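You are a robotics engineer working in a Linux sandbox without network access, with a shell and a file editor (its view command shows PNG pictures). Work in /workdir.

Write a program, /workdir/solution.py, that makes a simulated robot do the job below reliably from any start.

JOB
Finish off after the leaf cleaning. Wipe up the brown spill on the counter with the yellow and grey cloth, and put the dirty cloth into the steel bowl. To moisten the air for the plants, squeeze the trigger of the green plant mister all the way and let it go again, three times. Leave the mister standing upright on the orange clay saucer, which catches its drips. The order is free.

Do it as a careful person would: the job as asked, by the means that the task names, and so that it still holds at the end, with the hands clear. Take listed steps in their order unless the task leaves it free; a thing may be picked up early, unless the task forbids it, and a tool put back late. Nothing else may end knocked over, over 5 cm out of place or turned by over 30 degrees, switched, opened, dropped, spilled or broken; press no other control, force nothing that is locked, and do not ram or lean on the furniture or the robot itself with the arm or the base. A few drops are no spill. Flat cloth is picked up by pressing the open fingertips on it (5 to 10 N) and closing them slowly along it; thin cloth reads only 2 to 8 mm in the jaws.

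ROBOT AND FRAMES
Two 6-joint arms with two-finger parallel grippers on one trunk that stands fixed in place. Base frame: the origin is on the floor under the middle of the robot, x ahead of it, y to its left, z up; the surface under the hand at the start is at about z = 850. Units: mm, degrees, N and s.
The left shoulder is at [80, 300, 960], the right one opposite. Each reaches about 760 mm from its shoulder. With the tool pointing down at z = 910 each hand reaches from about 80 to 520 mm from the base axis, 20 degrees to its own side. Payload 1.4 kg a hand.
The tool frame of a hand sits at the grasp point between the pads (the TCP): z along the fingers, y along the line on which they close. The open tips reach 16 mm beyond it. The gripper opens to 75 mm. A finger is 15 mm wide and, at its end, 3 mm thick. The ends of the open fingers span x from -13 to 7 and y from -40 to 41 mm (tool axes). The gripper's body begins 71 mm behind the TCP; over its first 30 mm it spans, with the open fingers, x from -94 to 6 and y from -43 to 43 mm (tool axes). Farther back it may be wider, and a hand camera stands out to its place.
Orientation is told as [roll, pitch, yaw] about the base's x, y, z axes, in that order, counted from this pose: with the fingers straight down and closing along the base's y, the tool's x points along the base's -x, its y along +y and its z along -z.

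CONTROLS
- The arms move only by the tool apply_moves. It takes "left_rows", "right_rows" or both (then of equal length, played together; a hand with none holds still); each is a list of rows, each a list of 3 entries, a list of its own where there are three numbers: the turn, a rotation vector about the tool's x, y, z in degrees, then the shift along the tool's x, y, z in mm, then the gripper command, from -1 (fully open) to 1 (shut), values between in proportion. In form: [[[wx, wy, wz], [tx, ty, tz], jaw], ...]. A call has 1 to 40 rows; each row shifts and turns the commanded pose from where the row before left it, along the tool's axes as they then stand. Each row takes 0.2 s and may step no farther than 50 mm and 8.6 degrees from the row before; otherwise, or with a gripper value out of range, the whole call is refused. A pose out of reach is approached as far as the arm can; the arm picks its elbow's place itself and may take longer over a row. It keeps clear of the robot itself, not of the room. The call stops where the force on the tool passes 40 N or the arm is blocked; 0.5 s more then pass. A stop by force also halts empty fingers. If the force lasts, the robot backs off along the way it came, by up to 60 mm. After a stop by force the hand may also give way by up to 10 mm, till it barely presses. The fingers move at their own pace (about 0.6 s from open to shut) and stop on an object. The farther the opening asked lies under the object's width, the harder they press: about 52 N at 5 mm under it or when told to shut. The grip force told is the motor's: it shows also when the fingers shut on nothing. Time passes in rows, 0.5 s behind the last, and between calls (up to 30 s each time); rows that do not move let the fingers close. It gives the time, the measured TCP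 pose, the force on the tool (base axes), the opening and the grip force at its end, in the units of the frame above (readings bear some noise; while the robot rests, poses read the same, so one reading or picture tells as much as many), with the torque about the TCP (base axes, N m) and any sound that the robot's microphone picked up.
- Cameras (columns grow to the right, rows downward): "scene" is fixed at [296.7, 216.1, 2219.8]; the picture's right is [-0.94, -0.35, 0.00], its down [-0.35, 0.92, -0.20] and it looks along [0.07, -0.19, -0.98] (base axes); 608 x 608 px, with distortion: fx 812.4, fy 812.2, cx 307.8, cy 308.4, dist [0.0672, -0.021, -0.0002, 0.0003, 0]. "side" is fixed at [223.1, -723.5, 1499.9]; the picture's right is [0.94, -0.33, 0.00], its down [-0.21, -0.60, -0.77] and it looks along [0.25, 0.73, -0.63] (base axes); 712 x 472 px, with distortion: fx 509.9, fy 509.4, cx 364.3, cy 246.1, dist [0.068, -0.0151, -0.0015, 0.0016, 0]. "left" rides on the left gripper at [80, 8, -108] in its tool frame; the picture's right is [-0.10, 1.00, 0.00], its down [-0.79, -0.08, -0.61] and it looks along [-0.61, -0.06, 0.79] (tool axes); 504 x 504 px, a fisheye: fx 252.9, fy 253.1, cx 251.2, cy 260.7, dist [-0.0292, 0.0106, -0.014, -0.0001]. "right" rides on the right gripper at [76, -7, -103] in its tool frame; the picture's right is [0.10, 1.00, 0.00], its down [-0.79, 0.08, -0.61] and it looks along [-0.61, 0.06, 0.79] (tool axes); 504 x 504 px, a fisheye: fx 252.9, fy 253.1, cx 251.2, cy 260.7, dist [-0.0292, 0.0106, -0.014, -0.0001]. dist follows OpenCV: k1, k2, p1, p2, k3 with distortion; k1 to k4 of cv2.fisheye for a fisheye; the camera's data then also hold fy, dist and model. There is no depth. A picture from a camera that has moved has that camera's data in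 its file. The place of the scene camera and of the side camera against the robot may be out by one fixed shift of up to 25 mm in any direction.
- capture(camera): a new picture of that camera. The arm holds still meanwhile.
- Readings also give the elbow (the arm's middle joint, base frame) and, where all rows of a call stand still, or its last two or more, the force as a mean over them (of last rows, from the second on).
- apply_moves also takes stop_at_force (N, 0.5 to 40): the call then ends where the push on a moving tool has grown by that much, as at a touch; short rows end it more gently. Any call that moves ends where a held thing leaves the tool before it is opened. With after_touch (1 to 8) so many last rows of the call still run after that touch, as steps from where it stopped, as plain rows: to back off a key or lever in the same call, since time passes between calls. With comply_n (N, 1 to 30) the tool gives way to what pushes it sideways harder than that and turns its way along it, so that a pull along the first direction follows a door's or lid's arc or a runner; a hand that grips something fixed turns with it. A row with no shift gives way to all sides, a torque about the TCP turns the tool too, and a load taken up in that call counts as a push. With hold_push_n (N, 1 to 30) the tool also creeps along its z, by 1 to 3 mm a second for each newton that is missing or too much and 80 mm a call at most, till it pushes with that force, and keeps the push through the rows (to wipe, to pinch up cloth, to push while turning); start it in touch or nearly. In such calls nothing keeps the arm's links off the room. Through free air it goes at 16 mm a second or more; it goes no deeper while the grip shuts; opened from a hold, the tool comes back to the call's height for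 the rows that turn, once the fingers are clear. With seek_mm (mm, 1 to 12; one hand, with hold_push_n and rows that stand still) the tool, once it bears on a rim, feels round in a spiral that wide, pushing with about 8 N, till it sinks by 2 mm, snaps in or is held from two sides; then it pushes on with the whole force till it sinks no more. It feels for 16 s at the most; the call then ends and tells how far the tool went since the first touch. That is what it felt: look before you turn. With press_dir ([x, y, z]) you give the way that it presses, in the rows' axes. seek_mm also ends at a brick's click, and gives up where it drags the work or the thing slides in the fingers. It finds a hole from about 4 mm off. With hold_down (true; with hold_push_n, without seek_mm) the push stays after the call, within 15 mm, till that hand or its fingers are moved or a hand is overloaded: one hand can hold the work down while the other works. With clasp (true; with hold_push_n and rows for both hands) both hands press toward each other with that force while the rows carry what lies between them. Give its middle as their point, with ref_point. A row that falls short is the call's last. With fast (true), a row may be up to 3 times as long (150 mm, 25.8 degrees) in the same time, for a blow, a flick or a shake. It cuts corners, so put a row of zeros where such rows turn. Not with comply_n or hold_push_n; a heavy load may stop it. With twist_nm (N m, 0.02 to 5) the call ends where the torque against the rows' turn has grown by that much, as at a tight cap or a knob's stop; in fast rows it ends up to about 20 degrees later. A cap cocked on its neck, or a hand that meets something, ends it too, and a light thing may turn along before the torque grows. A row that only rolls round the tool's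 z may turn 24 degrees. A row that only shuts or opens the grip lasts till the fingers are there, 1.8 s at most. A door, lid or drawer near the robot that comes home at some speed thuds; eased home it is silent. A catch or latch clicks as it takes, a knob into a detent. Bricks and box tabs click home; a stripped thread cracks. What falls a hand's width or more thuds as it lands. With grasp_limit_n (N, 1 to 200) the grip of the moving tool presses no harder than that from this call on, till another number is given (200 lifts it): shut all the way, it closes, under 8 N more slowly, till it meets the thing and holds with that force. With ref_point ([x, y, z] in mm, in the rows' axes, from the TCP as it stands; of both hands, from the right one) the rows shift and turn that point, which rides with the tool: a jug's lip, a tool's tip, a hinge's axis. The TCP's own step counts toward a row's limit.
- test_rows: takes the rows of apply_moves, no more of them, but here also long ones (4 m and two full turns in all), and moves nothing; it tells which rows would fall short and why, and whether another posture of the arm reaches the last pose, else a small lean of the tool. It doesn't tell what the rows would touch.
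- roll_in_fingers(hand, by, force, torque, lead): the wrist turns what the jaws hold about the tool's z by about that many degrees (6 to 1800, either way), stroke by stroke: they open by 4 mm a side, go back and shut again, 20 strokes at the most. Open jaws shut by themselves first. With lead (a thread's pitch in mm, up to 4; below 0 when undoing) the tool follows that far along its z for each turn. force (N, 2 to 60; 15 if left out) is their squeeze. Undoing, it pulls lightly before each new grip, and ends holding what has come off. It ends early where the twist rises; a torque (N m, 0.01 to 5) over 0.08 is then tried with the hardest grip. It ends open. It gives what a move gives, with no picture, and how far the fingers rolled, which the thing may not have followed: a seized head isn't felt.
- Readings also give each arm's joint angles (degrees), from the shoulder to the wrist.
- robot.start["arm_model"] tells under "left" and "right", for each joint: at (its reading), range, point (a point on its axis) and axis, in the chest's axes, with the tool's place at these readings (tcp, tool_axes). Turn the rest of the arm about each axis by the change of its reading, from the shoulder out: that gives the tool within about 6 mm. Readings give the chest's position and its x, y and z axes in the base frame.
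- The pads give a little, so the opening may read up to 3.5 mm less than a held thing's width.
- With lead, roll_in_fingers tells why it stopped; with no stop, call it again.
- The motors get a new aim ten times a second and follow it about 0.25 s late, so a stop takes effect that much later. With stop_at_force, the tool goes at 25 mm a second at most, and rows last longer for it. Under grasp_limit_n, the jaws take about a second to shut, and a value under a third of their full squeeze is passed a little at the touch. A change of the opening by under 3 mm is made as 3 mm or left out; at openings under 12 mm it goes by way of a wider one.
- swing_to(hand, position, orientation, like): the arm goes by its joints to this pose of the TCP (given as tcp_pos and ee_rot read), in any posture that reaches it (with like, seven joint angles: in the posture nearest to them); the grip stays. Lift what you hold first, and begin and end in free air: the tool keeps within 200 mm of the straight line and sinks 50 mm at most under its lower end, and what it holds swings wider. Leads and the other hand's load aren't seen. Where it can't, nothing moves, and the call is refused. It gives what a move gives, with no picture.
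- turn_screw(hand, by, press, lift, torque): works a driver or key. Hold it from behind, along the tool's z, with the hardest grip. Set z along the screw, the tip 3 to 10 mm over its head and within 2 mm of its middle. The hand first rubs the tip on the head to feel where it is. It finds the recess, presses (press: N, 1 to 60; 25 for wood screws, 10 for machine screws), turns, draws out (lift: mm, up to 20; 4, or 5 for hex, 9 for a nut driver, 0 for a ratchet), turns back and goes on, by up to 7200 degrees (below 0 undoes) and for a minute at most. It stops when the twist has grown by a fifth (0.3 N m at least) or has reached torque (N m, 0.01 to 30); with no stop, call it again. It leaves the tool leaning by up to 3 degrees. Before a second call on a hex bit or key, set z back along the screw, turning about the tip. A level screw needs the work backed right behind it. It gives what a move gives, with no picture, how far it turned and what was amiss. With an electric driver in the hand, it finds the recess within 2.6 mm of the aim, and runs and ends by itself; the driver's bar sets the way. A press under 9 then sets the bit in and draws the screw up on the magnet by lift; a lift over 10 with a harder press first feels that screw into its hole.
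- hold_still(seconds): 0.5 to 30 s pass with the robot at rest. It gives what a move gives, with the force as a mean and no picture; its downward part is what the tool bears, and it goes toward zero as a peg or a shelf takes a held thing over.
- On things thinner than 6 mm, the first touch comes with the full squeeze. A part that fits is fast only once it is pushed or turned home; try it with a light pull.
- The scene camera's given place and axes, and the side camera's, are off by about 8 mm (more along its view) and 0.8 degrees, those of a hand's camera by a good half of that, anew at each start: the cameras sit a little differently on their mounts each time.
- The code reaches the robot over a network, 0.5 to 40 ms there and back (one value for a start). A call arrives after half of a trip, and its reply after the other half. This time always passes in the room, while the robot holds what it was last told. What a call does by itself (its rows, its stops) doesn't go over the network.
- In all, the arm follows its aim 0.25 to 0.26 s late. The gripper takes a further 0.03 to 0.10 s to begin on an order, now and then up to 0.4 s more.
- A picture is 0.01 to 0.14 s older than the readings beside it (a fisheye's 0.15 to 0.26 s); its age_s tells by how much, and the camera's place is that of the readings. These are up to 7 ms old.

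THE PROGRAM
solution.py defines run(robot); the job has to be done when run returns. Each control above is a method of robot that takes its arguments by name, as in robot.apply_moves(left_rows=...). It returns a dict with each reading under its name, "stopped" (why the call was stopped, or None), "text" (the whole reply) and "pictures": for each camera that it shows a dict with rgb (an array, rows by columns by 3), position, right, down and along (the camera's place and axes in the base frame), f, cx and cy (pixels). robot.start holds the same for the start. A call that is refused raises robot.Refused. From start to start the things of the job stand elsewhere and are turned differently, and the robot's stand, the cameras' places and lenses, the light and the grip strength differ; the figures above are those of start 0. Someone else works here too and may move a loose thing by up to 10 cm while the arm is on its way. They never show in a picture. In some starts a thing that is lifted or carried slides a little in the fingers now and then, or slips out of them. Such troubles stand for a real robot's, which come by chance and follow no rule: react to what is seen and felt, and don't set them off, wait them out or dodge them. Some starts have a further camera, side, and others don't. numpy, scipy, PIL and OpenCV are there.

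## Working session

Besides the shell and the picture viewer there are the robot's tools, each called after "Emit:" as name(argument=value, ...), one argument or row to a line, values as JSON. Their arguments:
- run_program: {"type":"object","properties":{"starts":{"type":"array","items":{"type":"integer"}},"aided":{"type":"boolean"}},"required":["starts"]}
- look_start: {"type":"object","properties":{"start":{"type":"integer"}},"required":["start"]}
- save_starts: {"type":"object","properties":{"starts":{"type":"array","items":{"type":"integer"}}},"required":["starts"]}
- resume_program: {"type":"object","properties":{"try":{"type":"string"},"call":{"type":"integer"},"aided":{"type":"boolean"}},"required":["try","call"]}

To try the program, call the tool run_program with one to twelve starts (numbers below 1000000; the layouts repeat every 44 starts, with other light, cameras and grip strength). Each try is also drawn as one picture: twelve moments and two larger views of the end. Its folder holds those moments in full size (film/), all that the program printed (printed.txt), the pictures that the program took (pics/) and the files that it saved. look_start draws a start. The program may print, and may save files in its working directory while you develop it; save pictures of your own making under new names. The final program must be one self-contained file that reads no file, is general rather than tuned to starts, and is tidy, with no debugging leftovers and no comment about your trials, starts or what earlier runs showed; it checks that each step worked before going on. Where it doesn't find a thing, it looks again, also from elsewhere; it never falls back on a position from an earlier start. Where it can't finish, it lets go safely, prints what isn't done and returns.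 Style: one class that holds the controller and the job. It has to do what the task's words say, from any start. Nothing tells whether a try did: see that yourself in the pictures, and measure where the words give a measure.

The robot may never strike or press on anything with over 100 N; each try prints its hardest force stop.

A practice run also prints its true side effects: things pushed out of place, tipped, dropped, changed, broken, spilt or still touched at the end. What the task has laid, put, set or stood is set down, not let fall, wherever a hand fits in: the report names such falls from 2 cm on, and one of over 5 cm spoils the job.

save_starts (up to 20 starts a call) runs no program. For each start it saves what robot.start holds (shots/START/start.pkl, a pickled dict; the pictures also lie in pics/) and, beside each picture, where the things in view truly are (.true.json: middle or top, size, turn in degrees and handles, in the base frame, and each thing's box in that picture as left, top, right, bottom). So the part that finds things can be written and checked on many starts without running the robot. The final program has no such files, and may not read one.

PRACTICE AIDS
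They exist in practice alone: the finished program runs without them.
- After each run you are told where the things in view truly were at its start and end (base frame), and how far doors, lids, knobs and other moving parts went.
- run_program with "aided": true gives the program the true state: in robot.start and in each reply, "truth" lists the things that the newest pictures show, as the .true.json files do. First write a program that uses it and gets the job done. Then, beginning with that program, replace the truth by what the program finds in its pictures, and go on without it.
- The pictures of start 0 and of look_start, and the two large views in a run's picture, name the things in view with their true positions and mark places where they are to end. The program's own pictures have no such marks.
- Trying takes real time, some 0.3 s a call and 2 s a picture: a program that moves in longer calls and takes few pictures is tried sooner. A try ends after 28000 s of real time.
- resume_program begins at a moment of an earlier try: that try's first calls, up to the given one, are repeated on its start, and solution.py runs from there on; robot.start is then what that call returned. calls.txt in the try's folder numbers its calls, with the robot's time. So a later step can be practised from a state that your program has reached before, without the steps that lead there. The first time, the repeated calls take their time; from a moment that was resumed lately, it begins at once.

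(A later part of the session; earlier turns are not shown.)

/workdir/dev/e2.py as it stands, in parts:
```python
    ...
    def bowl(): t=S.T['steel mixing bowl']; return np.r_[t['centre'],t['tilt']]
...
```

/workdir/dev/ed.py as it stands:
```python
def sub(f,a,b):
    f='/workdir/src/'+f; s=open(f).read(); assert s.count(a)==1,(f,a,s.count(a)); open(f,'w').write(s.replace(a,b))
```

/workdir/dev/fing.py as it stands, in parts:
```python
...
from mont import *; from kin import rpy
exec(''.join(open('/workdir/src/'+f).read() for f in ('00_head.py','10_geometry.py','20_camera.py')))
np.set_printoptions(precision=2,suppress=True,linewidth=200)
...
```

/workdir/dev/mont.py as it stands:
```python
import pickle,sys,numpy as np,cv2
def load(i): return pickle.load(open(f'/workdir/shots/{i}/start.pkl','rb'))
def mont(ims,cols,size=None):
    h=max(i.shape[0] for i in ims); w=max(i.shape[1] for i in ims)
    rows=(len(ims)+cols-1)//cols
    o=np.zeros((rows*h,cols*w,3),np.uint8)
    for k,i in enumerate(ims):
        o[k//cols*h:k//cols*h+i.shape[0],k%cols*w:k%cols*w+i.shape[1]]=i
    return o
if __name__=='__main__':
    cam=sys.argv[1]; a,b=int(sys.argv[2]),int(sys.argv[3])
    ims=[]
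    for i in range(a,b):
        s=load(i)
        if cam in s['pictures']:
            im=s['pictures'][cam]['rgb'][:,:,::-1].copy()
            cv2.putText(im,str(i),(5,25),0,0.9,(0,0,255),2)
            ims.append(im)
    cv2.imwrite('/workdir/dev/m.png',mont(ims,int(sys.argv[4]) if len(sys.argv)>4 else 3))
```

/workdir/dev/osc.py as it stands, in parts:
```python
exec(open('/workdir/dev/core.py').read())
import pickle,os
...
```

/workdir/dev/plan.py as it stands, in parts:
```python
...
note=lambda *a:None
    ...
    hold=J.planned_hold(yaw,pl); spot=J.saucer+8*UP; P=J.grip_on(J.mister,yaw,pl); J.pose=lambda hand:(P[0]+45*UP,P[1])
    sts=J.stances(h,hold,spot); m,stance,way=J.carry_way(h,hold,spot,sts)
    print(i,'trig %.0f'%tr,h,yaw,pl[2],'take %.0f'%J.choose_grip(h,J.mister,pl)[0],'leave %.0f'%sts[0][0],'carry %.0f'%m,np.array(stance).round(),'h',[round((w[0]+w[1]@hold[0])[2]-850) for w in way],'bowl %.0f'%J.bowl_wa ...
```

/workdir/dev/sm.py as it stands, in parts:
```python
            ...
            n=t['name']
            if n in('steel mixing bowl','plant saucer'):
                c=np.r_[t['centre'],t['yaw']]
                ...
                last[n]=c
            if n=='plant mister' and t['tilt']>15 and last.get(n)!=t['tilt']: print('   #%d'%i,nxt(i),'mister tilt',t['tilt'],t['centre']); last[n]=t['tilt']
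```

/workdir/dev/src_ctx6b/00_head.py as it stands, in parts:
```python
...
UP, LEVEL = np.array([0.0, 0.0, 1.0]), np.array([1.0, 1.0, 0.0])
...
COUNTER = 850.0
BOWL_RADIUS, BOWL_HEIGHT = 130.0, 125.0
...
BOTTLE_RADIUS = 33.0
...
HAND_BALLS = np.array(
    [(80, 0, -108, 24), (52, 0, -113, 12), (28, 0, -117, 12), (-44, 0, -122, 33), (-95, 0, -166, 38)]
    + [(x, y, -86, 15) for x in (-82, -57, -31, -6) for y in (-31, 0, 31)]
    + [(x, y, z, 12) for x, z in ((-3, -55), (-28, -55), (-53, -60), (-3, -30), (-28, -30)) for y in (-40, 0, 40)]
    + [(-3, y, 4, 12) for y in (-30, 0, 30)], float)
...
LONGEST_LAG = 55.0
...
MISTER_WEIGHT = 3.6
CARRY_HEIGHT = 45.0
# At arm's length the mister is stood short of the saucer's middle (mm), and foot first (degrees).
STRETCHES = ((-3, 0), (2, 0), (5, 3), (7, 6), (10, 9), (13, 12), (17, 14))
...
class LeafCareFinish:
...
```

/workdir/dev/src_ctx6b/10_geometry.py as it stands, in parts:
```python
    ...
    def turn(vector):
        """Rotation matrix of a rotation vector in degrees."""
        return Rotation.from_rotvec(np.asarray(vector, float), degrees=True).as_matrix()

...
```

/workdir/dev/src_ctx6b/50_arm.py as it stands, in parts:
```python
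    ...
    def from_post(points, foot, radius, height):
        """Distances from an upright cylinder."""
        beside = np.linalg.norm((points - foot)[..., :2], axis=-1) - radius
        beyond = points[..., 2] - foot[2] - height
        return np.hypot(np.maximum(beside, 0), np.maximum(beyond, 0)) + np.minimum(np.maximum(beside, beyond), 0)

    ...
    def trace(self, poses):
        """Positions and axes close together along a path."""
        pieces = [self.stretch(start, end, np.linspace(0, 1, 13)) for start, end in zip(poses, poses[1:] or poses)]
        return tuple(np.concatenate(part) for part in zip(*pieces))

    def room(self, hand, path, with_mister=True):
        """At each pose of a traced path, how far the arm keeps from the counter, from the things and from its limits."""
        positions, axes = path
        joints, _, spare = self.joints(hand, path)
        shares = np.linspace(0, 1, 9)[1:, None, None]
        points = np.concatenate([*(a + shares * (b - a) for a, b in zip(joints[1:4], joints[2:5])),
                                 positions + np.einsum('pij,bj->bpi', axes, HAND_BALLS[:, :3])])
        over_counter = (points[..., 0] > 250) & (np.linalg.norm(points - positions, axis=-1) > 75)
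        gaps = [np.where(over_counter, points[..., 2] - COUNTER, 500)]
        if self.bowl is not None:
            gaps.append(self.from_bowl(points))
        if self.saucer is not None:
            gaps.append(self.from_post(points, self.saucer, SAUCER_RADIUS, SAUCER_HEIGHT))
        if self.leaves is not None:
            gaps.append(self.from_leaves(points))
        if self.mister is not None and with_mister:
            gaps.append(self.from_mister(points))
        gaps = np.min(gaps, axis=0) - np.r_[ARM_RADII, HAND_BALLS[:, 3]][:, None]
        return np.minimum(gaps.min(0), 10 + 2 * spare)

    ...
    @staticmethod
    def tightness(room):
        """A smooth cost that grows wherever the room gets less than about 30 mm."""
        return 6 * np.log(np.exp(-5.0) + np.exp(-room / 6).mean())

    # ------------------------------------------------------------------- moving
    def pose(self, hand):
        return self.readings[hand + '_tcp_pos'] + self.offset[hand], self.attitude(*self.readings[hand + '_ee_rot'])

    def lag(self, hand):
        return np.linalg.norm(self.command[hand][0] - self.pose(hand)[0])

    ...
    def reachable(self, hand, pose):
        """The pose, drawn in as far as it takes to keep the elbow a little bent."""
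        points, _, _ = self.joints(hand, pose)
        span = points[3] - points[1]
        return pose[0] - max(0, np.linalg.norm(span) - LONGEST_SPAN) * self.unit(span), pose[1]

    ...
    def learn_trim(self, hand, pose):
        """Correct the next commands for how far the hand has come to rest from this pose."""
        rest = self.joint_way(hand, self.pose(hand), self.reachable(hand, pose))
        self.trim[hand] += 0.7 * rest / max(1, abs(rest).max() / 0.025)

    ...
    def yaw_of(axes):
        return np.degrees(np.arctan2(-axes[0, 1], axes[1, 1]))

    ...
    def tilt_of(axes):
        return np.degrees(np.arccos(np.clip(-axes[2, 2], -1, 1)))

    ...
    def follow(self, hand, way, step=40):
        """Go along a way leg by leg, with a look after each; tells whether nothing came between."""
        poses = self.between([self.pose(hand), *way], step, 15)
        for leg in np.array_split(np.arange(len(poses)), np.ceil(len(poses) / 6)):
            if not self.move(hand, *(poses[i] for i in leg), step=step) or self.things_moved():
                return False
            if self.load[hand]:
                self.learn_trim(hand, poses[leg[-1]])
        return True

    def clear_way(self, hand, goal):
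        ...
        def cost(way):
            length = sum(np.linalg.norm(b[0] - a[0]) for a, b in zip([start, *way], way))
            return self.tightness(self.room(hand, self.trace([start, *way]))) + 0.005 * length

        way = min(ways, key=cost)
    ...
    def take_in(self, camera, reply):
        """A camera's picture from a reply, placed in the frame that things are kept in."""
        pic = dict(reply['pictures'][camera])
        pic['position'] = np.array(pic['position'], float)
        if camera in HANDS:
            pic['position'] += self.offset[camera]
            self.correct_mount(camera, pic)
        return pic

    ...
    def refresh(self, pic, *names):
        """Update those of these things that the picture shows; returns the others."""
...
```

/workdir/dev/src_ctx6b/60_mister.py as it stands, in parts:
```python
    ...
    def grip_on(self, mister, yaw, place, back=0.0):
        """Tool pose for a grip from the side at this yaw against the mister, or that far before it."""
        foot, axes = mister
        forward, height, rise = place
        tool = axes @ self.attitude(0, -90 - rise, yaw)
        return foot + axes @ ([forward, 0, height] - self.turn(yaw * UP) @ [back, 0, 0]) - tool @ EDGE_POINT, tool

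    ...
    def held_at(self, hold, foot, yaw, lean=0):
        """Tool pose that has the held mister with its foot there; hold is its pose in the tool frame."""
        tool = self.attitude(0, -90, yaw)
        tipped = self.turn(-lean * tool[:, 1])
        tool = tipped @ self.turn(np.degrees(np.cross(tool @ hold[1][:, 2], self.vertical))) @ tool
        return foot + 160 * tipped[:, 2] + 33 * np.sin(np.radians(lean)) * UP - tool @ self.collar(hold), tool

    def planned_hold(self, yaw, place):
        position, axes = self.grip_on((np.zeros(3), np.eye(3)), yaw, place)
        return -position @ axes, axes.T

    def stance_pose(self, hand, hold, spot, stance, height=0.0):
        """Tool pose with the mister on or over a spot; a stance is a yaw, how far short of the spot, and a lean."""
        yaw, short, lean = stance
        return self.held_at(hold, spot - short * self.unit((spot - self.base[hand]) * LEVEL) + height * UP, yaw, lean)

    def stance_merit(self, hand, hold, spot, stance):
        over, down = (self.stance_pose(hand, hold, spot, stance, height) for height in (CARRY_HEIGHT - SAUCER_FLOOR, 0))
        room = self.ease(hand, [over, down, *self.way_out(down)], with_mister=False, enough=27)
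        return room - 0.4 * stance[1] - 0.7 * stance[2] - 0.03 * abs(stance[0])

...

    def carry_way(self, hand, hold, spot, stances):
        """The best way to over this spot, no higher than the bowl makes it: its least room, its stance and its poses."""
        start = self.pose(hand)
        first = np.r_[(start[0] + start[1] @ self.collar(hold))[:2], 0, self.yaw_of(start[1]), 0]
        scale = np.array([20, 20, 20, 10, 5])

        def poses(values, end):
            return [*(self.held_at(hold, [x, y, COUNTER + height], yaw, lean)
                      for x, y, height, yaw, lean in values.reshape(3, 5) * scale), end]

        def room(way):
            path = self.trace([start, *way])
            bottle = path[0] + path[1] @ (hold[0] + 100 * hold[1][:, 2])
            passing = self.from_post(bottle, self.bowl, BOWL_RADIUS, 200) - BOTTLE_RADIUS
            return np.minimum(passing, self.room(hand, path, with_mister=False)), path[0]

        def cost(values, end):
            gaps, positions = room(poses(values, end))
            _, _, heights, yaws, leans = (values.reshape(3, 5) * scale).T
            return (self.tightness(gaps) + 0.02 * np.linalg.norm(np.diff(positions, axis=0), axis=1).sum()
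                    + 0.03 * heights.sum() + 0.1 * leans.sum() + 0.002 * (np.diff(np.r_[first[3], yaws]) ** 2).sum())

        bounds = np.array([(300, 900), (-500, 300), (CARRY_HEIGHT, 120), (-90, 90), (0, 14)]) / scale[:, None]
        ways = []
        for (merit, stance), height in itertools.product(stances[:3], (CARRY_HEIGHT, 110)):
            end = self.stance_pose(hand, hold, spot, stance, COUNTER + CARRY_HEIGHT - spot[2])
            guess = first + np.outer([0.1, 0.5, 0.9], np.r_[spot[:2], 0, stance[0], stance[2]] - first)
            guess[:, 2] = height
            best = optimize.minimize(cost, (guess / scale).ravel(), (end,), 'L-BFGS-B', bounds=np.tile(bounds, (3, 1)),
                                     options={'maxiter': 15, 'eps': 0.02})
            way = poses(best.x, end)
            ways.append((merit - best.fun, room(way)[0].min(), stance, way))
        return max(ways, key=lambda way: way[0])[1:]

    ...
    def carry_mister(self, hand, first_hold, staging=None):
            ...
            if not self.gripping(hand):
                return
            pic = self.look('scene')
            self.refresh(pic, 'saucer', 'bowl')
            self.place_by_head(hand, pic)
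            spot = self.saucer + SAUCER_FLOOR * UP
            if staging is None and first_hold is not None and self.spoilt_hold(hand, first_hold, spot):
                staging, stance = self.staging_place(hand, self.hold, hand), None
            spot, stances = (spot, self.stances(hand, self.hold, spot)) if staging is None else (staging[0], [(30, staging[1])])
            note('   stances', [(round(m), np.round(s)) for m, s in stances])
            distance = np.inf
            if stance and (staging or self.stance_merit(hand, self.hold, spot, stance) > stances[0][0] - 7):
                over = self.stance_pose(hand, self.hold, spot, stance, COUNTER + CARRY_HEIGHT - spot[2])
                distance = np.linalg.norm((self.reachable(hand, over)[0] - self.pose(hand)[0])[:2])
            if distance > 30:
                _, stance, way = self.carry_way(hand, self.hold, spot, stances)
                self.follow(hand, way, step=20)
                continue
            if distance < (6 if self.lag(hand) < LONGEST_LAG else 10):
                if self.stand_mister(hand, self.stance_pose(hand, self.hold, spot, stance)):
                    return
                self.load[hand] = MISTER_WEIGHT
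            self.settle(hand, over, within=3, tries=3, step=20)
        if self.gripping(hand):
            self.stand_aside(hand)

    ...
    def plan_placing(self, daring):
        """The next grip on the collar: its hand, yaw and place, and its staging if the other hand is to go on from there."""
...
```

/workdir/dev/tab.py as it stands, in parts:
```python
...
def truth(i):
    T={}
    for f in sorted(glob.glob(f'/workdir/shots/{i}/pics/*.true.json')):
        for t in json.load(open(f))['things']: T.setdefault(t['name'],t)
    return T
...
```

```bash
cd /workdir && cat > /tmp/e1.py <<'EOF'
exec(open('/workdir/dev/ed.py').read())
sub('50_arm.py','''    def tightness(room):
        """A smooth cost that grows wherever the room gets less than about 30 mm."""
        return 6 * np.log(np.exp(-5.0) + np.exp(-room / 6).mean())
''','''    def way_cost(positions, room, per_mm):
        """A smooth cost for a path's length and for each stretch of it with less than about 30 mm of room."""
        lengths = np.linalg.norm(np.gradient(positions, axis=0), axis=1)
        return 6 * np.log(np.exp(-5.0) + np.exp(-room / 6) @ (1 + lengths) / 350) + per_mm * lengths.sum()
''')
sub('50_arm.py','''            length = sum(np.linalg.norm(b[0] - a[0]) for a, b in zip([start, *way], way))
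            return self.tightness(self.room(hand, self.trace([start, *way]))) + 0.005 * length
''','''            path = self.trace([start, *way])
            return self.way_cost(path[0], self.room(hand, path), 0.005)
''')
sub('50_arm.py','''            if self.load[hand]:
                self.learn_trim(hand, poses[leg[-1]])
''','''            if self.load[hand] and self.pose(hand)[0][2] < poses[leg[-1]][0][2]:
                self.learn_trim(hand, poses[leg[-1]])
''')
sub('60_mister.py','''        """The best way to over this spot, no higher than the bowl makes it: its least room, its stance and its poses."""''',
'''        """The stance and the poses of the best way to over this spot, no higher than the bowl makes it."""''')
sub('60_mister.py','''        def room(way):
            path = self.trace([start, *way])
            bottle = path[0] + path[1] @ (hold[0] + 100 * hold[1][:, 2])
            passing = self.from_post(bottle, self.bowl, BOWL_RADIUS, 200) - BOTTLE_RADIUS
            return np.minimum(passing, self.room(hand, path, with_mister=False)), path[0]

        def cost(values, end):
            gaps, positions = room(poses(values, end))
            _, _, heights, yaws, leans = (values.reshape(3, 5) * scale).T
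            return (self.tightness(gaps) + 0.02 * np.linalg.norm(np.diff(positions, axis=0), axis=1).sum()
                    + 0.03 * heights.sum() + 0.1 * leans.sum() + 0.002 * (np.diff(np.r_[first[3], yaws]) ** 2).sum())

        bounds = np.array([(300, 900), (-500, 300), (CARRY_HEIGHT, 120), (-90, 90), (0, 14)]) / scale[:, None]
        ways = []
        for (merit, stance), height in itertools.product(stances[:3], (CARRY_HEIGHT, 110)):
''','''        def cost(values, end):
            positions, axes = self.trace([start, *poses(values, end)])
            bottle = positions + axes @ (hold[0] + 100 * hold[1][:, 2])
            room = np.minimum(self.from_post(bottle, self.bowl, BOWL_RADIUS, 200) - BOTTLE_RADIUS,
                              self.room(hand, (positions - LOADED_DIP * UP, axes), with_mister=False))
            _, _, heights, yaws, leans = (values.reshape(3, 5) * scale).T
            turning = (np.diff(np.r_[first[3], yaws]) ** 2).sum()
            return self.way_cost(positions, room, 0.02) + 0.03 * heights.sum() + 0.1 * leans.sum() + 0.002 * turning

        lowest = CARRY_HEIGHT + LOADED_DIP / 2
        bounds = np.array([(300, 900), (-500, 300), (lowest, 130), (-90, 90), (0, 14)]) / scale[:, None]
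        ways = []
        for (merit, stance), height in itertools.product(stances[:3], (lowest, 115)):
''')
sub('60_mister.py','''            way = poses(best.x, end)
            ways.append((merit - best.fun, room(way)[0].min(), stance, way))
''','''            ways.append((merit - best.fun, stance, poses(best.x, end)))
''')
sub('60_mister.py','''            spot, stances = (spot, self.stances(hand, self.hold, spot)) if staging is None else (staging[0], [(30, staging[1])])
            note('   stances', [(round(m), np.round(s)) for m, s in stances])
            distance = np.inf
            if stance and (staging or self.stance_merit(hand, self.hold, spot, stance) > stances[0][0] - 7):
                over = self.stance_pose(hand, self.hold, spot, stance, COUNTER + CARRY_HEIGHT - spot[2])
                distance = np.linalg.norm((self.reachable(hand, over)[0] - self.pose(hand)[0])[:2])
            if distance > 30:
                _, stance, way = self.carry_way(hand, self.hold, spot, stances)
                self.follow(hand, way, step=20)
                continue
            if distance < (6 if self.lag(hand) < LONGEST_LAG else 10):
''','''            spot = spot if staging is None else staging[0]
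            if stance is None or np.linalg.norm((self.mister[0] - spot)[:2]) > 50:
                stances = self.stances(hand, self.hold, spot) if staging is None else [(30, staging[1])]
                note('   stances', [(round(m), np.round(s)) for m, s in stances])
                stance, way = self.carry_way(hand, self.hold, spot, stances)
                self.follow(hand, way, step=20)
                continue
            if staging is None:
                stance = self.adjusted_stance(hand, spot, stance)
            over = self.stance_pose(hand, self.hold, spot, stance, COUNTER + CARRY_HEIGHT - spot[2])
            distance = np.linalg.norm((self.reachable(hand, over)[0] - self.pose(hand)[0])[:2])
            note('   over', np.round(stance), round(self.stance_merit(hand, self.hold, spot, stance)), self.pose(hand)[0] - over[0], round(distance), 'lag', round(self.lag(hand)))
            if distance < (6 if self.lag(hand) < LONGEST_LAG else 10):
''')
sub('60_mister.py','''    def carry_way(self''','''    def adjusted_stance(self, hand, spot, stance):
        """This stance, or one near it that serves much better."""
        near = [(stance[0] + turn, *stretch) for turn in (-10, 0, 10) for stretch in STRETCHES]
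        return max(near, key=lambda each: self.stance_merit(hand, self.hold, spot, each)
                   + 6 * (each == stance) - 0.3 * abs(each[0] - stance[0]))

    def carry_way(self''')
sub('00_head.py','''CARRY_HEIGHT = 45.0
''','''# The mister is carried this high, and the loaded arm may sink by so much on its way (mm).
CARRY_HEIGHT, LOADED_DIP = 45.0, 16.0
''')
EOF
python /tmp/e1.py && sh dev/b.sh && cat dev/core.py && sed -i 's/m,stance,way=J.carry_way(h,hold,spot,sts)/stance,way=J.carry_way(h,hold,spot,sts); m=J.room(h,J.trace([J.pose(h),*way]),False).min()/' dev/plan.py && OMP_NUM_THREADS=1 python dev/plan.py 41 20 33 35 36 38 42 0 1 2 9 27 37
```

```text
import sys,glob; sys.path.insert(0,'/workdir/dev')
from mont import *; from tab import truth
exec(''.join(open(f).read() for f in sorted(glob.glob('/workdir/src/*.py'))))
note=print
np.set_printoptions(precision=1,suppress=True,linewidth=200)
def overlay(J,pic,parts,pose,others=(),S=2,im=None,col=(0,0,255)):
    if im is None: im=cv2.resize(pic['rgb'][:,:,::-1],None,fx=S,fy=S,interpolation=cv2.INTER_CUBIC)
    o,A=pose; pts,_=J.silhouette((pic['position']-o)@A,parts,[(p-o)@A for p in others],2.0)
    for u in J.project(pic,pts@A.T+o): cv2.circle(im,tuple(((u+.5)*S*8-4).astype(int)),5,col,-1,cv2.LINE_AA,3)
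    return im
import json
def rpic(run,name):
    f=glob.glob('/workdir/runs/%s*/pics/%s.png'%(run,name))[0]
    p=json.load(open(f[:-4]+'.json')); p['rgb']=cv2.imread(f)[:,:,::-1].copy(); p['position']=np.array(p['position']); return p
41 trig 25 right -90 0.0 take 30 leave -5 carry 1 [29. 10.  9.] h [53, 57, 57, 50] bowl 30   2s
20 trig 25 right -90 0.0 take 30 leave 11 carry 3 [43.  5.  3.] h [53, 130, 127, 47] bowl 37   2s
33 trig 25 right -90 -6.0 take 30 leave -7 carry 8 [37. 13. 12.] h [95, 130, 122, 52] bowl 29   2s
35 trig 25 right -90 0.0 take 30 leave 23 carry 25 [28. -3.  0.] h [53, 57, 57, 45] bowl 35 stage [680.  60.] 0  3s
36 trig 17 right -90 -6.0 take 30 leave 3 carry -15 [45. 10.  9.] h [53, 59, 60, 50] bowl 35   2s
38 trig 25 right -90 0.0 take 30 leave 5 carry 26 [-16.   7.   6.] h [53, 53, 53, 48] bowl 29   1s
42 trig 25 right -90 -6.0 take 30 leave 12 carry 7 [41. 10.  9.] h [53, 60, 60, 50] bowl 35 stage [680.  60.] 0  3s
0 trig 17 right -90 0.0 take 30 leave 28 carry 30 [-12.  -3.   0.] h [53, 53, 53, 45] bowl 39   3s
1 trig 25 right -90 0.0 take 30 leave 28 carry 30 [ 3. -3.  0.] h [53, 53, 53, 45] bowl 39   3s
2 trig 25 right -90 -6.0 take 30 leave 20 carry 43 [0. 7. 6.] h [53, 53, 53, 48] bowl 39   3s
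9 trig 25 right -90 -6.0 take 30 leave 20 carry 32 [5. 7. 6.] h [53, 53, 53, 48] bowl 39   3s
27 trig 25 right -90 -6.0 take 30 leave 20 carry 29 [8. 7. 6.] h [53, 53, 53, 48] bowl 39   3s
37 trig 25 right -90 0.0 take 30 leave 15 carry 22 [44.  5.  3.] h [53, 53, 55, 47] bowl 37   2s
```

```bash
cd /workdir && cat > /tmp/cmp.py <<'EOF'
import sys,glob
src=sys.argv[1]
exec(open('/workdir/dev/core.py').read().replace('/workdir/src/',src))
class R: pass
note=lambda *a:None
for i in map(int,sys.argv[2:]):
    s=load(i); r=R(); r.start=s; J=LeafCareFinish(r); T=truth(i)
    c=lambda n:np.r_[T[n]['centre'][:2],850.]
    p=s['pictures']['scene']; J.refresh(p,'cloth','spill')
    J.bowl,J.saucer,J.mister=c('steel mixing bowl'),c('plant saucer'),(c('plant mister'),J.turn(90*UP))
    h,yaw,pl,st=J.plan_placing(0)
    if st:
        J.mister=(st[0],J.held_at(J.planned_hold(yaw,pl),st[0],st[1][0])[1]@J.planned_hold(yaw,pl)[1]); h,yaw,pl,st=J.plan_placing(4)
    hold=J.planned_hold(yaw,pl); spot=J.saucer+8*UP; P=J.grip_on(J.mister,yaw,pl); J.pose=lambda hand:(P[0]+45*UP,P[1])
    sts=J.stances(h,hold,spot); stance,way=J.carry_way(h,hold,spot,sts)[-2:]
    path=J.trace([J.pose(h),*way]); rm=J.room(h,path,False); rl=J.room(h,(path[0]-16*UP,path[1]),False)
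    print(i,J.bowl[:2],J.saucer[:2],np.array(stance).round(),[(w[0].round().astype(int).tolist(),round(J.yaw_of(w[1])),round(J.tilt_of(w[1]))) for w in way]); print('  ',rm[::3].round().astype(int),rl[::3].round().astype(int))
EOF
export OMP_NUM_THREADS=1; python /tmp/cmp.py /workdir/src/ 36 20 41 33 42; python /tmp/cmp.py /workdir/dev/src_ctx6b/ 36 20 41 33 42
```

```text
36 [ 509. -156.] [ 793. -109.] [45. 10.  9.] [([660, 86, 1050], 12, 84), ([744, 13, 1054], 18, 95), ([781, -60, 1054], 20, 97), ([766, -128, 1046], 45, 93)]
   [-15  16  29  37  44  48  47  42  38  35  35  33  30  27  29  26  29  26] [13 29 38 46 54 57 48 42 43 42 38 36 36 33 31 28 30 33]
20 [ 521. -265.] [ 772. -268.] [43.  5.  3.] [([699, -41, 1051], 10, 90), ([740, -117, 1128], 9, 90), ([786, -314, 1125], 14, 92), ([762, -273, 1045], 43, 93)]
   [89 91 82 72 63 54 47 48 57 56 48 47 33  3 29 31 27 29] [73 75 77 73 64 54 42 39 44 42 33 31 36 27 33 26 27 31]
41 [ 526. -189.] [ 827. -181.] [29. 10.  9.] [([714, 25, 1051], 7, 90), ([775, -56, 1055], 8, 98), ([805, -145, 1054], 10, 96), ([798, -193, 1047], 29, 99)]
   [ 1 22 29 35 41 43 42 39 32 30 31 29 26 23 30 32 36 35] [22 30 37 43 49 50 47 42 39 37 33 30 30 29 31 31 35 25]
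33 [ 538. -197.] [ 817. -205.] [37. 13. 12.] [([688, 14, 1092], 4, 84), ([721, -87, 1127], 17, 84), ([772, -266, 1118], 28, 90), ([779, -226, 1046], 37, 96)]
   [70 63 54 44 33 41 45 48 46 48 54 49 33  8 27 33 29 32] [80 73 65 55 45 44 31 32 44 50 47 33 32 29 34 29 30 29]
42 [ 509. -160.] [ 794. -164.] [41. 10.  9.] [([689, 51, 1051], 9, 85), ([764, -17, 1054], 16, 97), ([795, -124, 1054], 23, 96), ([766, -181, 1046], 41, 93)]
   [ 7 22 27 31 35 39 38 37 30 29 33 33 31 27 37 37 40 46] [26 31 36 41 45 45 39 38 37 35 36 34 37 34 39 39 42 44]
36 [ 509. -156.] [ 793. -109.] [45. 10.  9.] [([670, 64, 1042], 17, 84), ([740, 7, 1043], 22, 85), ([778, -81, 1044], 23, 88), ([766, -128, 1046], 45, 93)]
   [-15  28  44  53  40  33  25  20  19  17  12  10  13  16  17  20  27  26] [13 37 54 53 40 33 25 21 20 18 13 12 14 17 18 22 28 33]
20 [ 521. -265.] [ 772. -268.] [43.  5.  3.] [([668, -22, 1043], 5, 90), ([754, -107, 1108], 11, 90), ([780, -301, 1104], 20, 91), ([762, -273, 1045], 43, 93)]
   [89 89 89 88 83 70 55 48 51 46 32 28 32 30 31 26 25 29] [73 73 73 73 73 70 53 43 42 35 18 13 18 30 24 23 26 31]
41 [ 526. -189.] [ 827. -181.] [29. 10.  9.] [([711, 11, 1043], 9, 90), ([770, -48, 1046], 7, 95), ([806, -150, 1046], 9, 96), ([798, -193, 1047], 29, 99)]
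   [ 1 30 44 56 45 42 38 37 33 31 29 26 28 27 30 32 37 35] [22 37 51 57 47 43 40 39 40 37 31 27 27 30 29 30 33 25]
33 [ 538. -197.] [ 817. -205.] [37. 13. 12.] [([683, 31, 1042], 4, 84), ([707, -80, 1117], 10, 84), ([774, -285, 1090], 20, 86), ([779, -226, 1046], 37, 96)]
   [70 67 63 60 55 50 29 28 45 54 55 37 27 31 33 28 28 32] [80 77 73 69 65 49 22 13 29 39 43 23 12 34 28 27 29 29]
42 [ 509. -160.] [ 794. -164.] [41. 10.  9.] [([688, 51, 1043], 11, 86), ([749, -4, 1045], 16, 89), ([802, -130, 1046], 16, 95), ([766, -181, 1046], 41, 93)]
   [ 7 27 37 46 46 41 34 30 26 25 23 25 27 23 38 37 40 46] [26 36 46 53 47 42 35 32 31 28 24 27 34 29 40 39 41 44]
```

```bash
cd /workdir && cat > /tmp/e1.py <<'EOF'
exec(open('/workdir/dev/ed.py').read())
sub('50_arm.py','''    def room(self, hand, path, with_mister=True):
        """At each pose of a traced path, how far the arm keeps from the counter, from the things and from its limits."""''',
'''    def room(self, hand, path, with_mister=True, dip=0.0):
        """At each pose of a traced path, how far the arm keeps from its limits and, sunk by dip, from everything."""''')
sub('50_arm.py','''                                 positions + np.einsum('pij,bj->bpi', axes, HAND_BALLS[:, :3])])''',
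'''                                 positions + np.einsum('pij,bj->bpi', axes, HAND_BALLS[:, :3])]) - dip * UP''')
sub('60_mister.py','''self.room(hand, (positions - LOADED_DIP * UP, axes), with_mister=False))''','''self.room(hand, (positions, axes), with_mister=False, dip=LOADED_DIP))''')
EOF
python /tmp/e1.py && sh dev/b.sh; export OMP_NUM_THREADS=1; python /tmp/cmp.py /workdir/src/ 36 20 41 33 42 35 37
```

```text
36 [ 509. -156.] [ 793. -109.] [45. 10.  9.] [([660, 90, 1051], 19, 84), ([744, 5, 1053], 22, 89), ([778, -75, 1053], 27, 91), ([766, -128, 1046], 45, 93)]
   [-15  24  37  48  56  48  35  27  25  23  19  17  19  17  21  24  28  26] [13 34 47 58 59 48 36 28 26 24 20 18 20 23 23 25 30 33]
20 [ 521. -265.] [ 772. -268.] [43.  5.  3.] [([696, -38, 1059], 5, 90), ([731, -119, 1128], 7, 90), ([771, -323, 1128], 18, 91), ([762, -273, 1045], 43, 93)]
   [89 93 88 81 75 65 54 51 55 54 49 48 49 28 37 31 26 29] [73 77 81 82 75 63 48 41 42 39 33 32 35 41 32 25 26 31]
41 [ 526. -189.] [ 827. -181.] [29. 10.  9.] [([709, 37, 1051], 13, 90), ([776, -58, 1054], 12, 97), ([804, -149, 1055], 12, 97), ([798, -193, 1047], 29, 99)]
   [ 1 25 34 42 49 50 43 37 35 33 29 27 28 29 31 33 37 35] [22 33 42 50 57 55 44 38 37 35 30 29 30 32 31 32 34 25]
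33 [ 538. -197.] [ 817. -205.] [37. 13. 12.] [([676, 10, 1100], 7, 84), ([727, -90, 1120], 18, 84), ([763, -227, 1120], 35, 92), ([779, -226, 1046], 37, 96)]
   [70 69 66 61 54 51 44 46 47 47 53 45 36 22 30 25 26 32] [80 72 62 55 52 39 29 30 38 42 39 30 26 34 23 21 26 29]
42 [ 509. -160.] [ 794. -164.] [41. 10.  9.] [([679, 57, 1052], 10, 87), ([759, -16, 1054], 15, 95), ([794, -120, 1054], 21, 97), ([766, -181, 1046], 41, 93)]
   [ 7 28 38 48 52 45 37 35 35 32 31 30 34 32 35 35 39 46] [26 37 47 57 52 45 38 36 39 38 33 32 36 38 37 37 40 44]
35 [ 511. -161.] [ 783. -198.] [28. -3.  0.] [([698, 42, 1051], 6, 90), ([772, -44, 1055], 11, 99), ([799, -149, 1053], 12, 94), ([787, -197, 1043], 28, 90)]
   [38 41 43 45 46 46 38 36 37 35 32 29 30 30 33 36 40 37] [46 48 51 53 54 47 40 37 39 38 33 30 32 35 35 37 41 44]
37 [ 513. -261.] [ 778. -254.] [44.  5.  3.] [([687, -22, 1051], 2, 90), ([772, -112, 1051], 6, 90), ([804, -206, 1054], 12, 95), ([768, -259, 1045], 44, 93)]
   [89 91 93 93 91 80 66 56 52 48 41 38 39 40 33 30 33 22] [73 75 77 79 81 77 67 57 52 49 42 39 40 43 35 32 34 29]
```

Emit:
run_program(
  starts=[173,217,256,253,65,66,68,69],
  aided=true,
)

```text
start 173: the program ran to its end; ended at 287 s after 251 calls; force stops 0; side effects: basin was pushed out of place; picture: runs/025_start173/film.png
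truly, at the start (base frame, mm): microfibre cloth middle [507.0, 190.0, 856.0], its own corners [[632.0, 112.0, 853.0], [648.0, 179.0, 858.0], [396.0, 129.0, 859.0], [373.0, 117.0, 854.0]], 57% lying open; steel mixing bowl middle [526.0, -189.0, 912.0], turned -92.0 degrees; trigger of the mister middle [710.0, 79.0, 1030.0], turned to -0.0 degrees (shut 0.0, open 20.0); plant mister middle [710.0, 40.0, 931.0], turned -90.0 degrees; plant saucer middle [827.0, -181.0, 864.0], turned 72.0 degrees; mid-height leaf at the front of the middle plant middle [593.0, 451.0, 1011.0], turned to 0.0 degrees (shut 0.0, open 55.0); wilted leaf middle [658.0, 420.0, 975.0], turned -90.0 degrees; largest low leaf at the front of the middle plant middle [610.0, 486.0, 988.0], turned to 0.0 degrees (shut 0.0, open 55.0); low leaf at the front right of the left plant middle [430.0, 609.0, 952.0], turned to 0.5 degrees (shut 0.0, open 55.0); mid-height leaf at the front right of the middle p middle [674.0, 410.0, 1004.0], turned to 0.3 degrees (shut 0.0, open 55.0); stalk of the mid-height leaf at the front of the m middle [645.0, 479.0, 1003.0], turned to 0.1 degrees (shut 0.0, open -45.0); second largest low leaf at the front of the middle middle [628.0, 513.0, 982.0], turned to -0.0 degrees (shut 0.0, open 55.0); long leaf of the back plant middle [680.0, 280.0, 1054.0], turned to 0.4 degrees (shut 0.0, open 55.0); stalk of the largest low leaf at the front of the  middle [652.0, 488.0, 979.0], turned to 0.0 degrees (shut 0.0, open -45.0); smallest low leaf at the front of the middle plant middle [671.0, 470.0, 984.0], turned to 0.0 degrees (shut 0.0, open 55.0); stalk of the mid-height leaf at the front right of middle [685.0, 451.0, 989.0], turned to 0.0 degrees (shut 0.0, open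 -45.0)
truly, at the end (base frame, mm): microfibre cloth middle [483.0, -222.0, 879.0], its own corners [[411.0, -214.0, 873.0], [444.0, -243.0, 857.0], [414.0, -191.0, 896.0], [425.0, -196.0, 864.0]], 21% lying open; steel mixing bowl middle [479.0, -224.0, 912.0], turned 167.0 degrees; trigger of the mister middle [813.0, -148.0, 1038.0], turned to -0.0 degrees (shut 0.0, open 20.0); plant mister middle [824.0, -186.0, 939.0], turned -74.0 degrees; plant saucer middle [827.0, -181.0, 864.0], turned 72.0 degrees; low leaf at the front right of the left plant middle [430.0, 609.0, 952.0], turned to 0.5 degrees (shut 0.0, open 55.0); mid-height leaf at the front of the middle plant middle [593.0, 451.0, 1011.0], turned to 0.0 degrees (shut 0.0, open 55.0); dark leaf of the left plant middle [551.0, 563.0, 1040.0], turned to 0.8 degrees (shut 0.0, open 55.0); mid-height leaf at the front right of the left pla middle [489.0, 631.0, 1027.0], turned to 0.0 degrees (shut 0.0, open 55.0); smaller high leaf at the front of the left plant middle [436.0, 683.0, 1077.0], turned to 0.1 degrees (shut 0.0, open 55.0); high leaf at the front of the middle plant middle [619.0, 521.0, 1029.0], turned to 0.1 degrees (shut 0.0, open 55.0); wilted leaf middle [658.0, 420.0, 975.0], turned -90.0 degrees; stalk of the mid-height leaf at the front of the m middle [645.0, 479.0, 1003.0], turned to 0.1 degrees (shut 0.0, open -45.0); mid-height leaf at the front right of the middle p middle [674.0, 410.0, 1004.0], turned to 0.3 degrees (shut 0.0, open 55.0); stalk of the low leaf at the front right of the le middle [522.0, 664.0, 985.0], turned to 0.2 degrees (shut 0.0, open -45.0); stalk of the high leaf at the front of the middle  middle [659.0, 504.0, 1004.0], turned to 0.0 degrees (shut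 0.0, open -45.0)
truly, parts that move: trigger of the mister turns from 0 (shut) to 20 (open) degrees: -0 at the start, -0 to 20 on the way, -0 at the end; mid-height leaf at the front of the middle plant turns from 0 (shut) to 55 (open) degrees: 0 at the start, 0 to 0 on the way, 0 at the end; largest low leaf at the front of the middle plant turns from 0 (shut) to 55 (open) degrees: 0 at the start, 0 to 0 on the way, 0 at the end; low leaf at the front right of the left plant turns from 0 (shut) to 55 (open) degrees: 0.5 at the start, 0.5 to 0.5 on the way, 0.5 at the end; mid-height leaf at the front right of the middle p turns from 0 (shut) to 55 (open) degrees: 0.3 at the start, 0.3 to 0.3 on the way, 0.3 at the end; stalk of the mid-height leaf at the front of the m turns from 0 (shut) to -45 (open) degrees: 0.1 at the start, 0.1 to 0.1 on the way, 0.1 at the end; second largest low leaf at the front of the middle turns from 0 (shut) to 55 (open) degrees: -0 at the start, -0 to -0 on the way, -0 at the end; long leaf of the back plant turns from 0 (shut) to 55 (open) degrees: 0.4 at the start, 0.4 to 0.4 on the way, 0.4 at the end
calls 251 t 286.8 cpu 21 clicks 3 stops [] reach [] heard []

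start 217: the program ran to its end; ended at 242 s after 203 calls; force stops 0; side effects: none; picture: runs/025_start217/film.png
truly, at the start (base frame, mm): microfibre cloth middle [507.0, 190.0, 856.0], its own corners [[632.0, 112.0, 853.0], [648.0, 179.0, 858.0], [396.0, 129.0, 859.0], [373.0, 117.0, 854.0]], 57% lying open; steel mixing bowl middle [526.0, -189.0, 912.0], turned -92.0 degrees; trigger of the mister middle [710.0, 79.0, 1030.0], turned to -0.0 degrees (shut 0.0, open 20.0); plant mister middle [710.0, 40.0, 931.0], turned -90.0 degrees; plant saucer middle [827.0, -181.0, 864.0], turned 72.0 degrees; mid-height leaf at the front of the middle plant middle [593.0, 451.0, 1011.0], turned to 0.0 degrees (shut 0.0, open 55.0); wilted leaf middle [658.0, 420.0, 975.0], turned -90.0 degrees; largest low leaf at the front of the middle plant middle [610.0, 486.0, 988.0], turned to 0.0 degrees (shut 0.0, open 55.0); low leaf at the front right of the left plant middle [430.0, 609.0, 952.0], turned to 0.5 degrees (shut 0.0, open 55.0); mid-height leaf at the front right of the middle p middle [674.0, 410.0, 1004.0], turned to 0.3 degrees (shut 0.0, open 55.0); stalk of the mid-height leaf at the front of the m middle [645.0, 479.0, 1003.0], turned to 0.1 degrees (shut 0.0, open -45.0); second largest low leaf at the front of the middle middle [628.0, 513.0, 982.0], turned to -0.0 degrees (shut 0.0, open 55.0); stalk of the largest low leaf at the front of the  middle [652.0, 488.0, 979.0], turned to 0.0 degrees (shut 0.0, open -45.0); long leaf of the back plant middle [680.0, 280.0, 1054.0], turned to 0.4 degrees (shut 0.0, open 55.0); smallest low leaf at the front of the middle plant middle [671.0, 470.0, 984.0], turned to 0.0 degrees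 (shut 0.0, open 55.0); dark leaf of the left plant middle [551.0, 563.0, 1040.0], turned to 0.8 degrees (shut 0.0, open 55.0)
truly, at the end (base frame, mm): microfibre cloth middle [568.0, -185.0, 891.0], its own corners [[499.0, -215.0, 858.0], [557.0, -192.0, 856.0], [509.0, -137.0, 869.0], [510.0, -187.0, 857.0]], 20% lying open; steel mixing bowl middle [531.0, -198.0, 912.0], turned -109.0 degrees; trigger of the mister middle [789.0, -160.0, 1038.0], turned to -0.0 degrees (shut 0.0, open 20.0); plant mister middle [814.0, -191.0, 939.0], turned -50.0 degrees; plant saucer middle [827.0, -181.0, 864.0], turned 72.0 degrees; low leaf at the front right of the left plant middle [430.0, 609.0, 952.0], turned to 0.5 degrees (shut 0.0, open 55.0); mid-height leaf at the front of the middle plant middle [593.0, 451.0, 1011.0], turned to 0.0 degrees (shut 0.0, open 55.0); dark leaf of the left plant middle [551.0, 563.0, 1040.0], turned to 0.8 degrees (shut 0.0, open 55.0); mid-height leaf at the front right of the left pla middle [489.0, 631.0, 1027.0], turned to 0.0 degrees (shut 0.0, open 55.0); smaller high leaf at the front of the left plant middle [436.0, 683.0, 1077.0], turned to 0.1 degrees (shut 0.0, open 55.0); high leaf at the front of the middle plant middle [619.0, 521.0, 1029.0], turned to 0.1 degrees (shut 0.0, open 55.0); wilted leaf middle [658.0, 420.0, 975.0], turned -90.0 degrees; stalk of the mid-height leaf at the front of the m middle [645.0, 479.0, 1003.0], turned to 0.1 degrees (shut 0.0, open -45.0); second largest low leaf at the front of the middle middle [628.0, 513.0, 982.0], turned to -0.0 degrees (shut 0.0, open 55.0); mid-height leaf at the front right of the middle p middle [674.0, 410.0, 1004.0], turned to 0.3 degrees (shut 0.0, open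 55.0); stalk of the largest low leaf at the front of the  middle [652.0, 488.0, 979.0], turned to 0.0 degrees (shut 0.0, open -45.0)
truly, parts that move: trigger of the mister turns from 0 (shut) to 20 (open) degrees: -0 at the start, -0 to 20 on the way, -0 at the end; mid-height leaf at the front of the middle plant turns from 0 (shut) to 55 (open) degrees: 0 at the start, 0 to 0 on the way, 0 at the end; largest low leaf at the front of the middle plant turns from 0 (shut) to 55 (open) degrees: 0 at the start, 0 to 0 on the way, 0 at the end; low leaf at the front right of the left plant turns from 0 (shut) to 55 (open) degrees: 0.5 at the start, 0.5 to 0.5 on the way, 0.5 at the end; mid-height leaf at the front right of the middle p turns from 0 (shut) to 55 (open) degrees: 0.3 at the start, 0.3 to 0.3 on the way, 0.3 at the end; stalk of the mid-height leaf at the front of the m turns from 0 (shut) to -45 (open) degrees: 0.1 at the start, 0.1 to 0.1 on the way, 0.1 at the end; second largest low leaf at the front of the middle turns from 0 (shut) to 55 (open) degrees: -0 at the start, -0 to -0 on the way, -0 at the end; stalk of the largest low leaf at the front of the  turns from 0 (shut) to -45 (open) degrees: 0 at the start, 0 to 0 on the way, 0 at the end
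calls 203 t 241.2 cpu 20 clicks 3 stops [] reach [] heard []

start 256: the program ran to its end; ended at 209 s after 162 calls; force stops 0; side effects: none; picture: runs/025_start256/film.png
truly, at the start (base frame, mm): microfibre cloth middle [457.0, 240.0, 856.0], its own corners [[582.0, 162.0, 853.0], [598.0, 229.0, 858.0], [346.0, 179.0, 859.0], [323.0, 167.0, 854.0]], 57% lying open; steel mixing bowl middle [509.0, -156.0, 912.0], turned 5.0 degrees; trigger of the mister middle [660.0, 129.0, 1030.0], turned to -0.0 degrees (shut 0.0, open 20.0); plant mister middle [660.0, 90.0, 931.0], turned -90.0 degrees; plant saucer middle [793.0, -109.0, 864.0], turned -9.0 degrees; wilted leaf middle [608.0, 470.0, 975.0], turned -90.0 degrees; mid-height leaf at the front of the middle plant middle [543.0, 501.0, 1011.0], turned to 0.0 degrees (shut 0.0, open 55.0); long leaf of the back plant middle [630.0, 330.0, 1054.0], turned to 0.4 degrees (shut 0.0, open 55.0); mid-height leaf at the front right of the middle p middle [624.0, 460.0, 1004.0], turned to 0.3 degrees (shut 0.0, open 55.0); largest low leaf at the front of the middle plant middle [560.0, 536.0, 988.0], turned to 0.0 degrees (shut 0.0, open 55.0); stalk of the mid-height leaf at the front of the m middle [595.0, 529.0, 1003.0], turned to 0.1 degrees (shut 0.0, open -45.0); stalk of the mid-height leaf at the front right of middle [635.0, 501.0, 989.0], turned to 0.0 degrees (shut 0.0, open -45.0); stalk of the largest low leaf at the front of the  middle [602.0, 538.0, 979.0], turned to 0.0 degrees (shut 0.0, open -45.0); low leaf at the front right of the back plant middle [720.0, 258.0, 923.0], turned to 0.0 degrees (shut 0.0, open 55.0); smallest low leaf at the front of the middle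 plant middle [621.0, 520.0, 984.0], turned to 0.0 degrees (shut 0.0, open 55.0); larger mid-height leaf at the front left of the ba middle [672.0, 420.0, 1028.0], turned to 0.1 degrees (shut 0.0, open 55.0)
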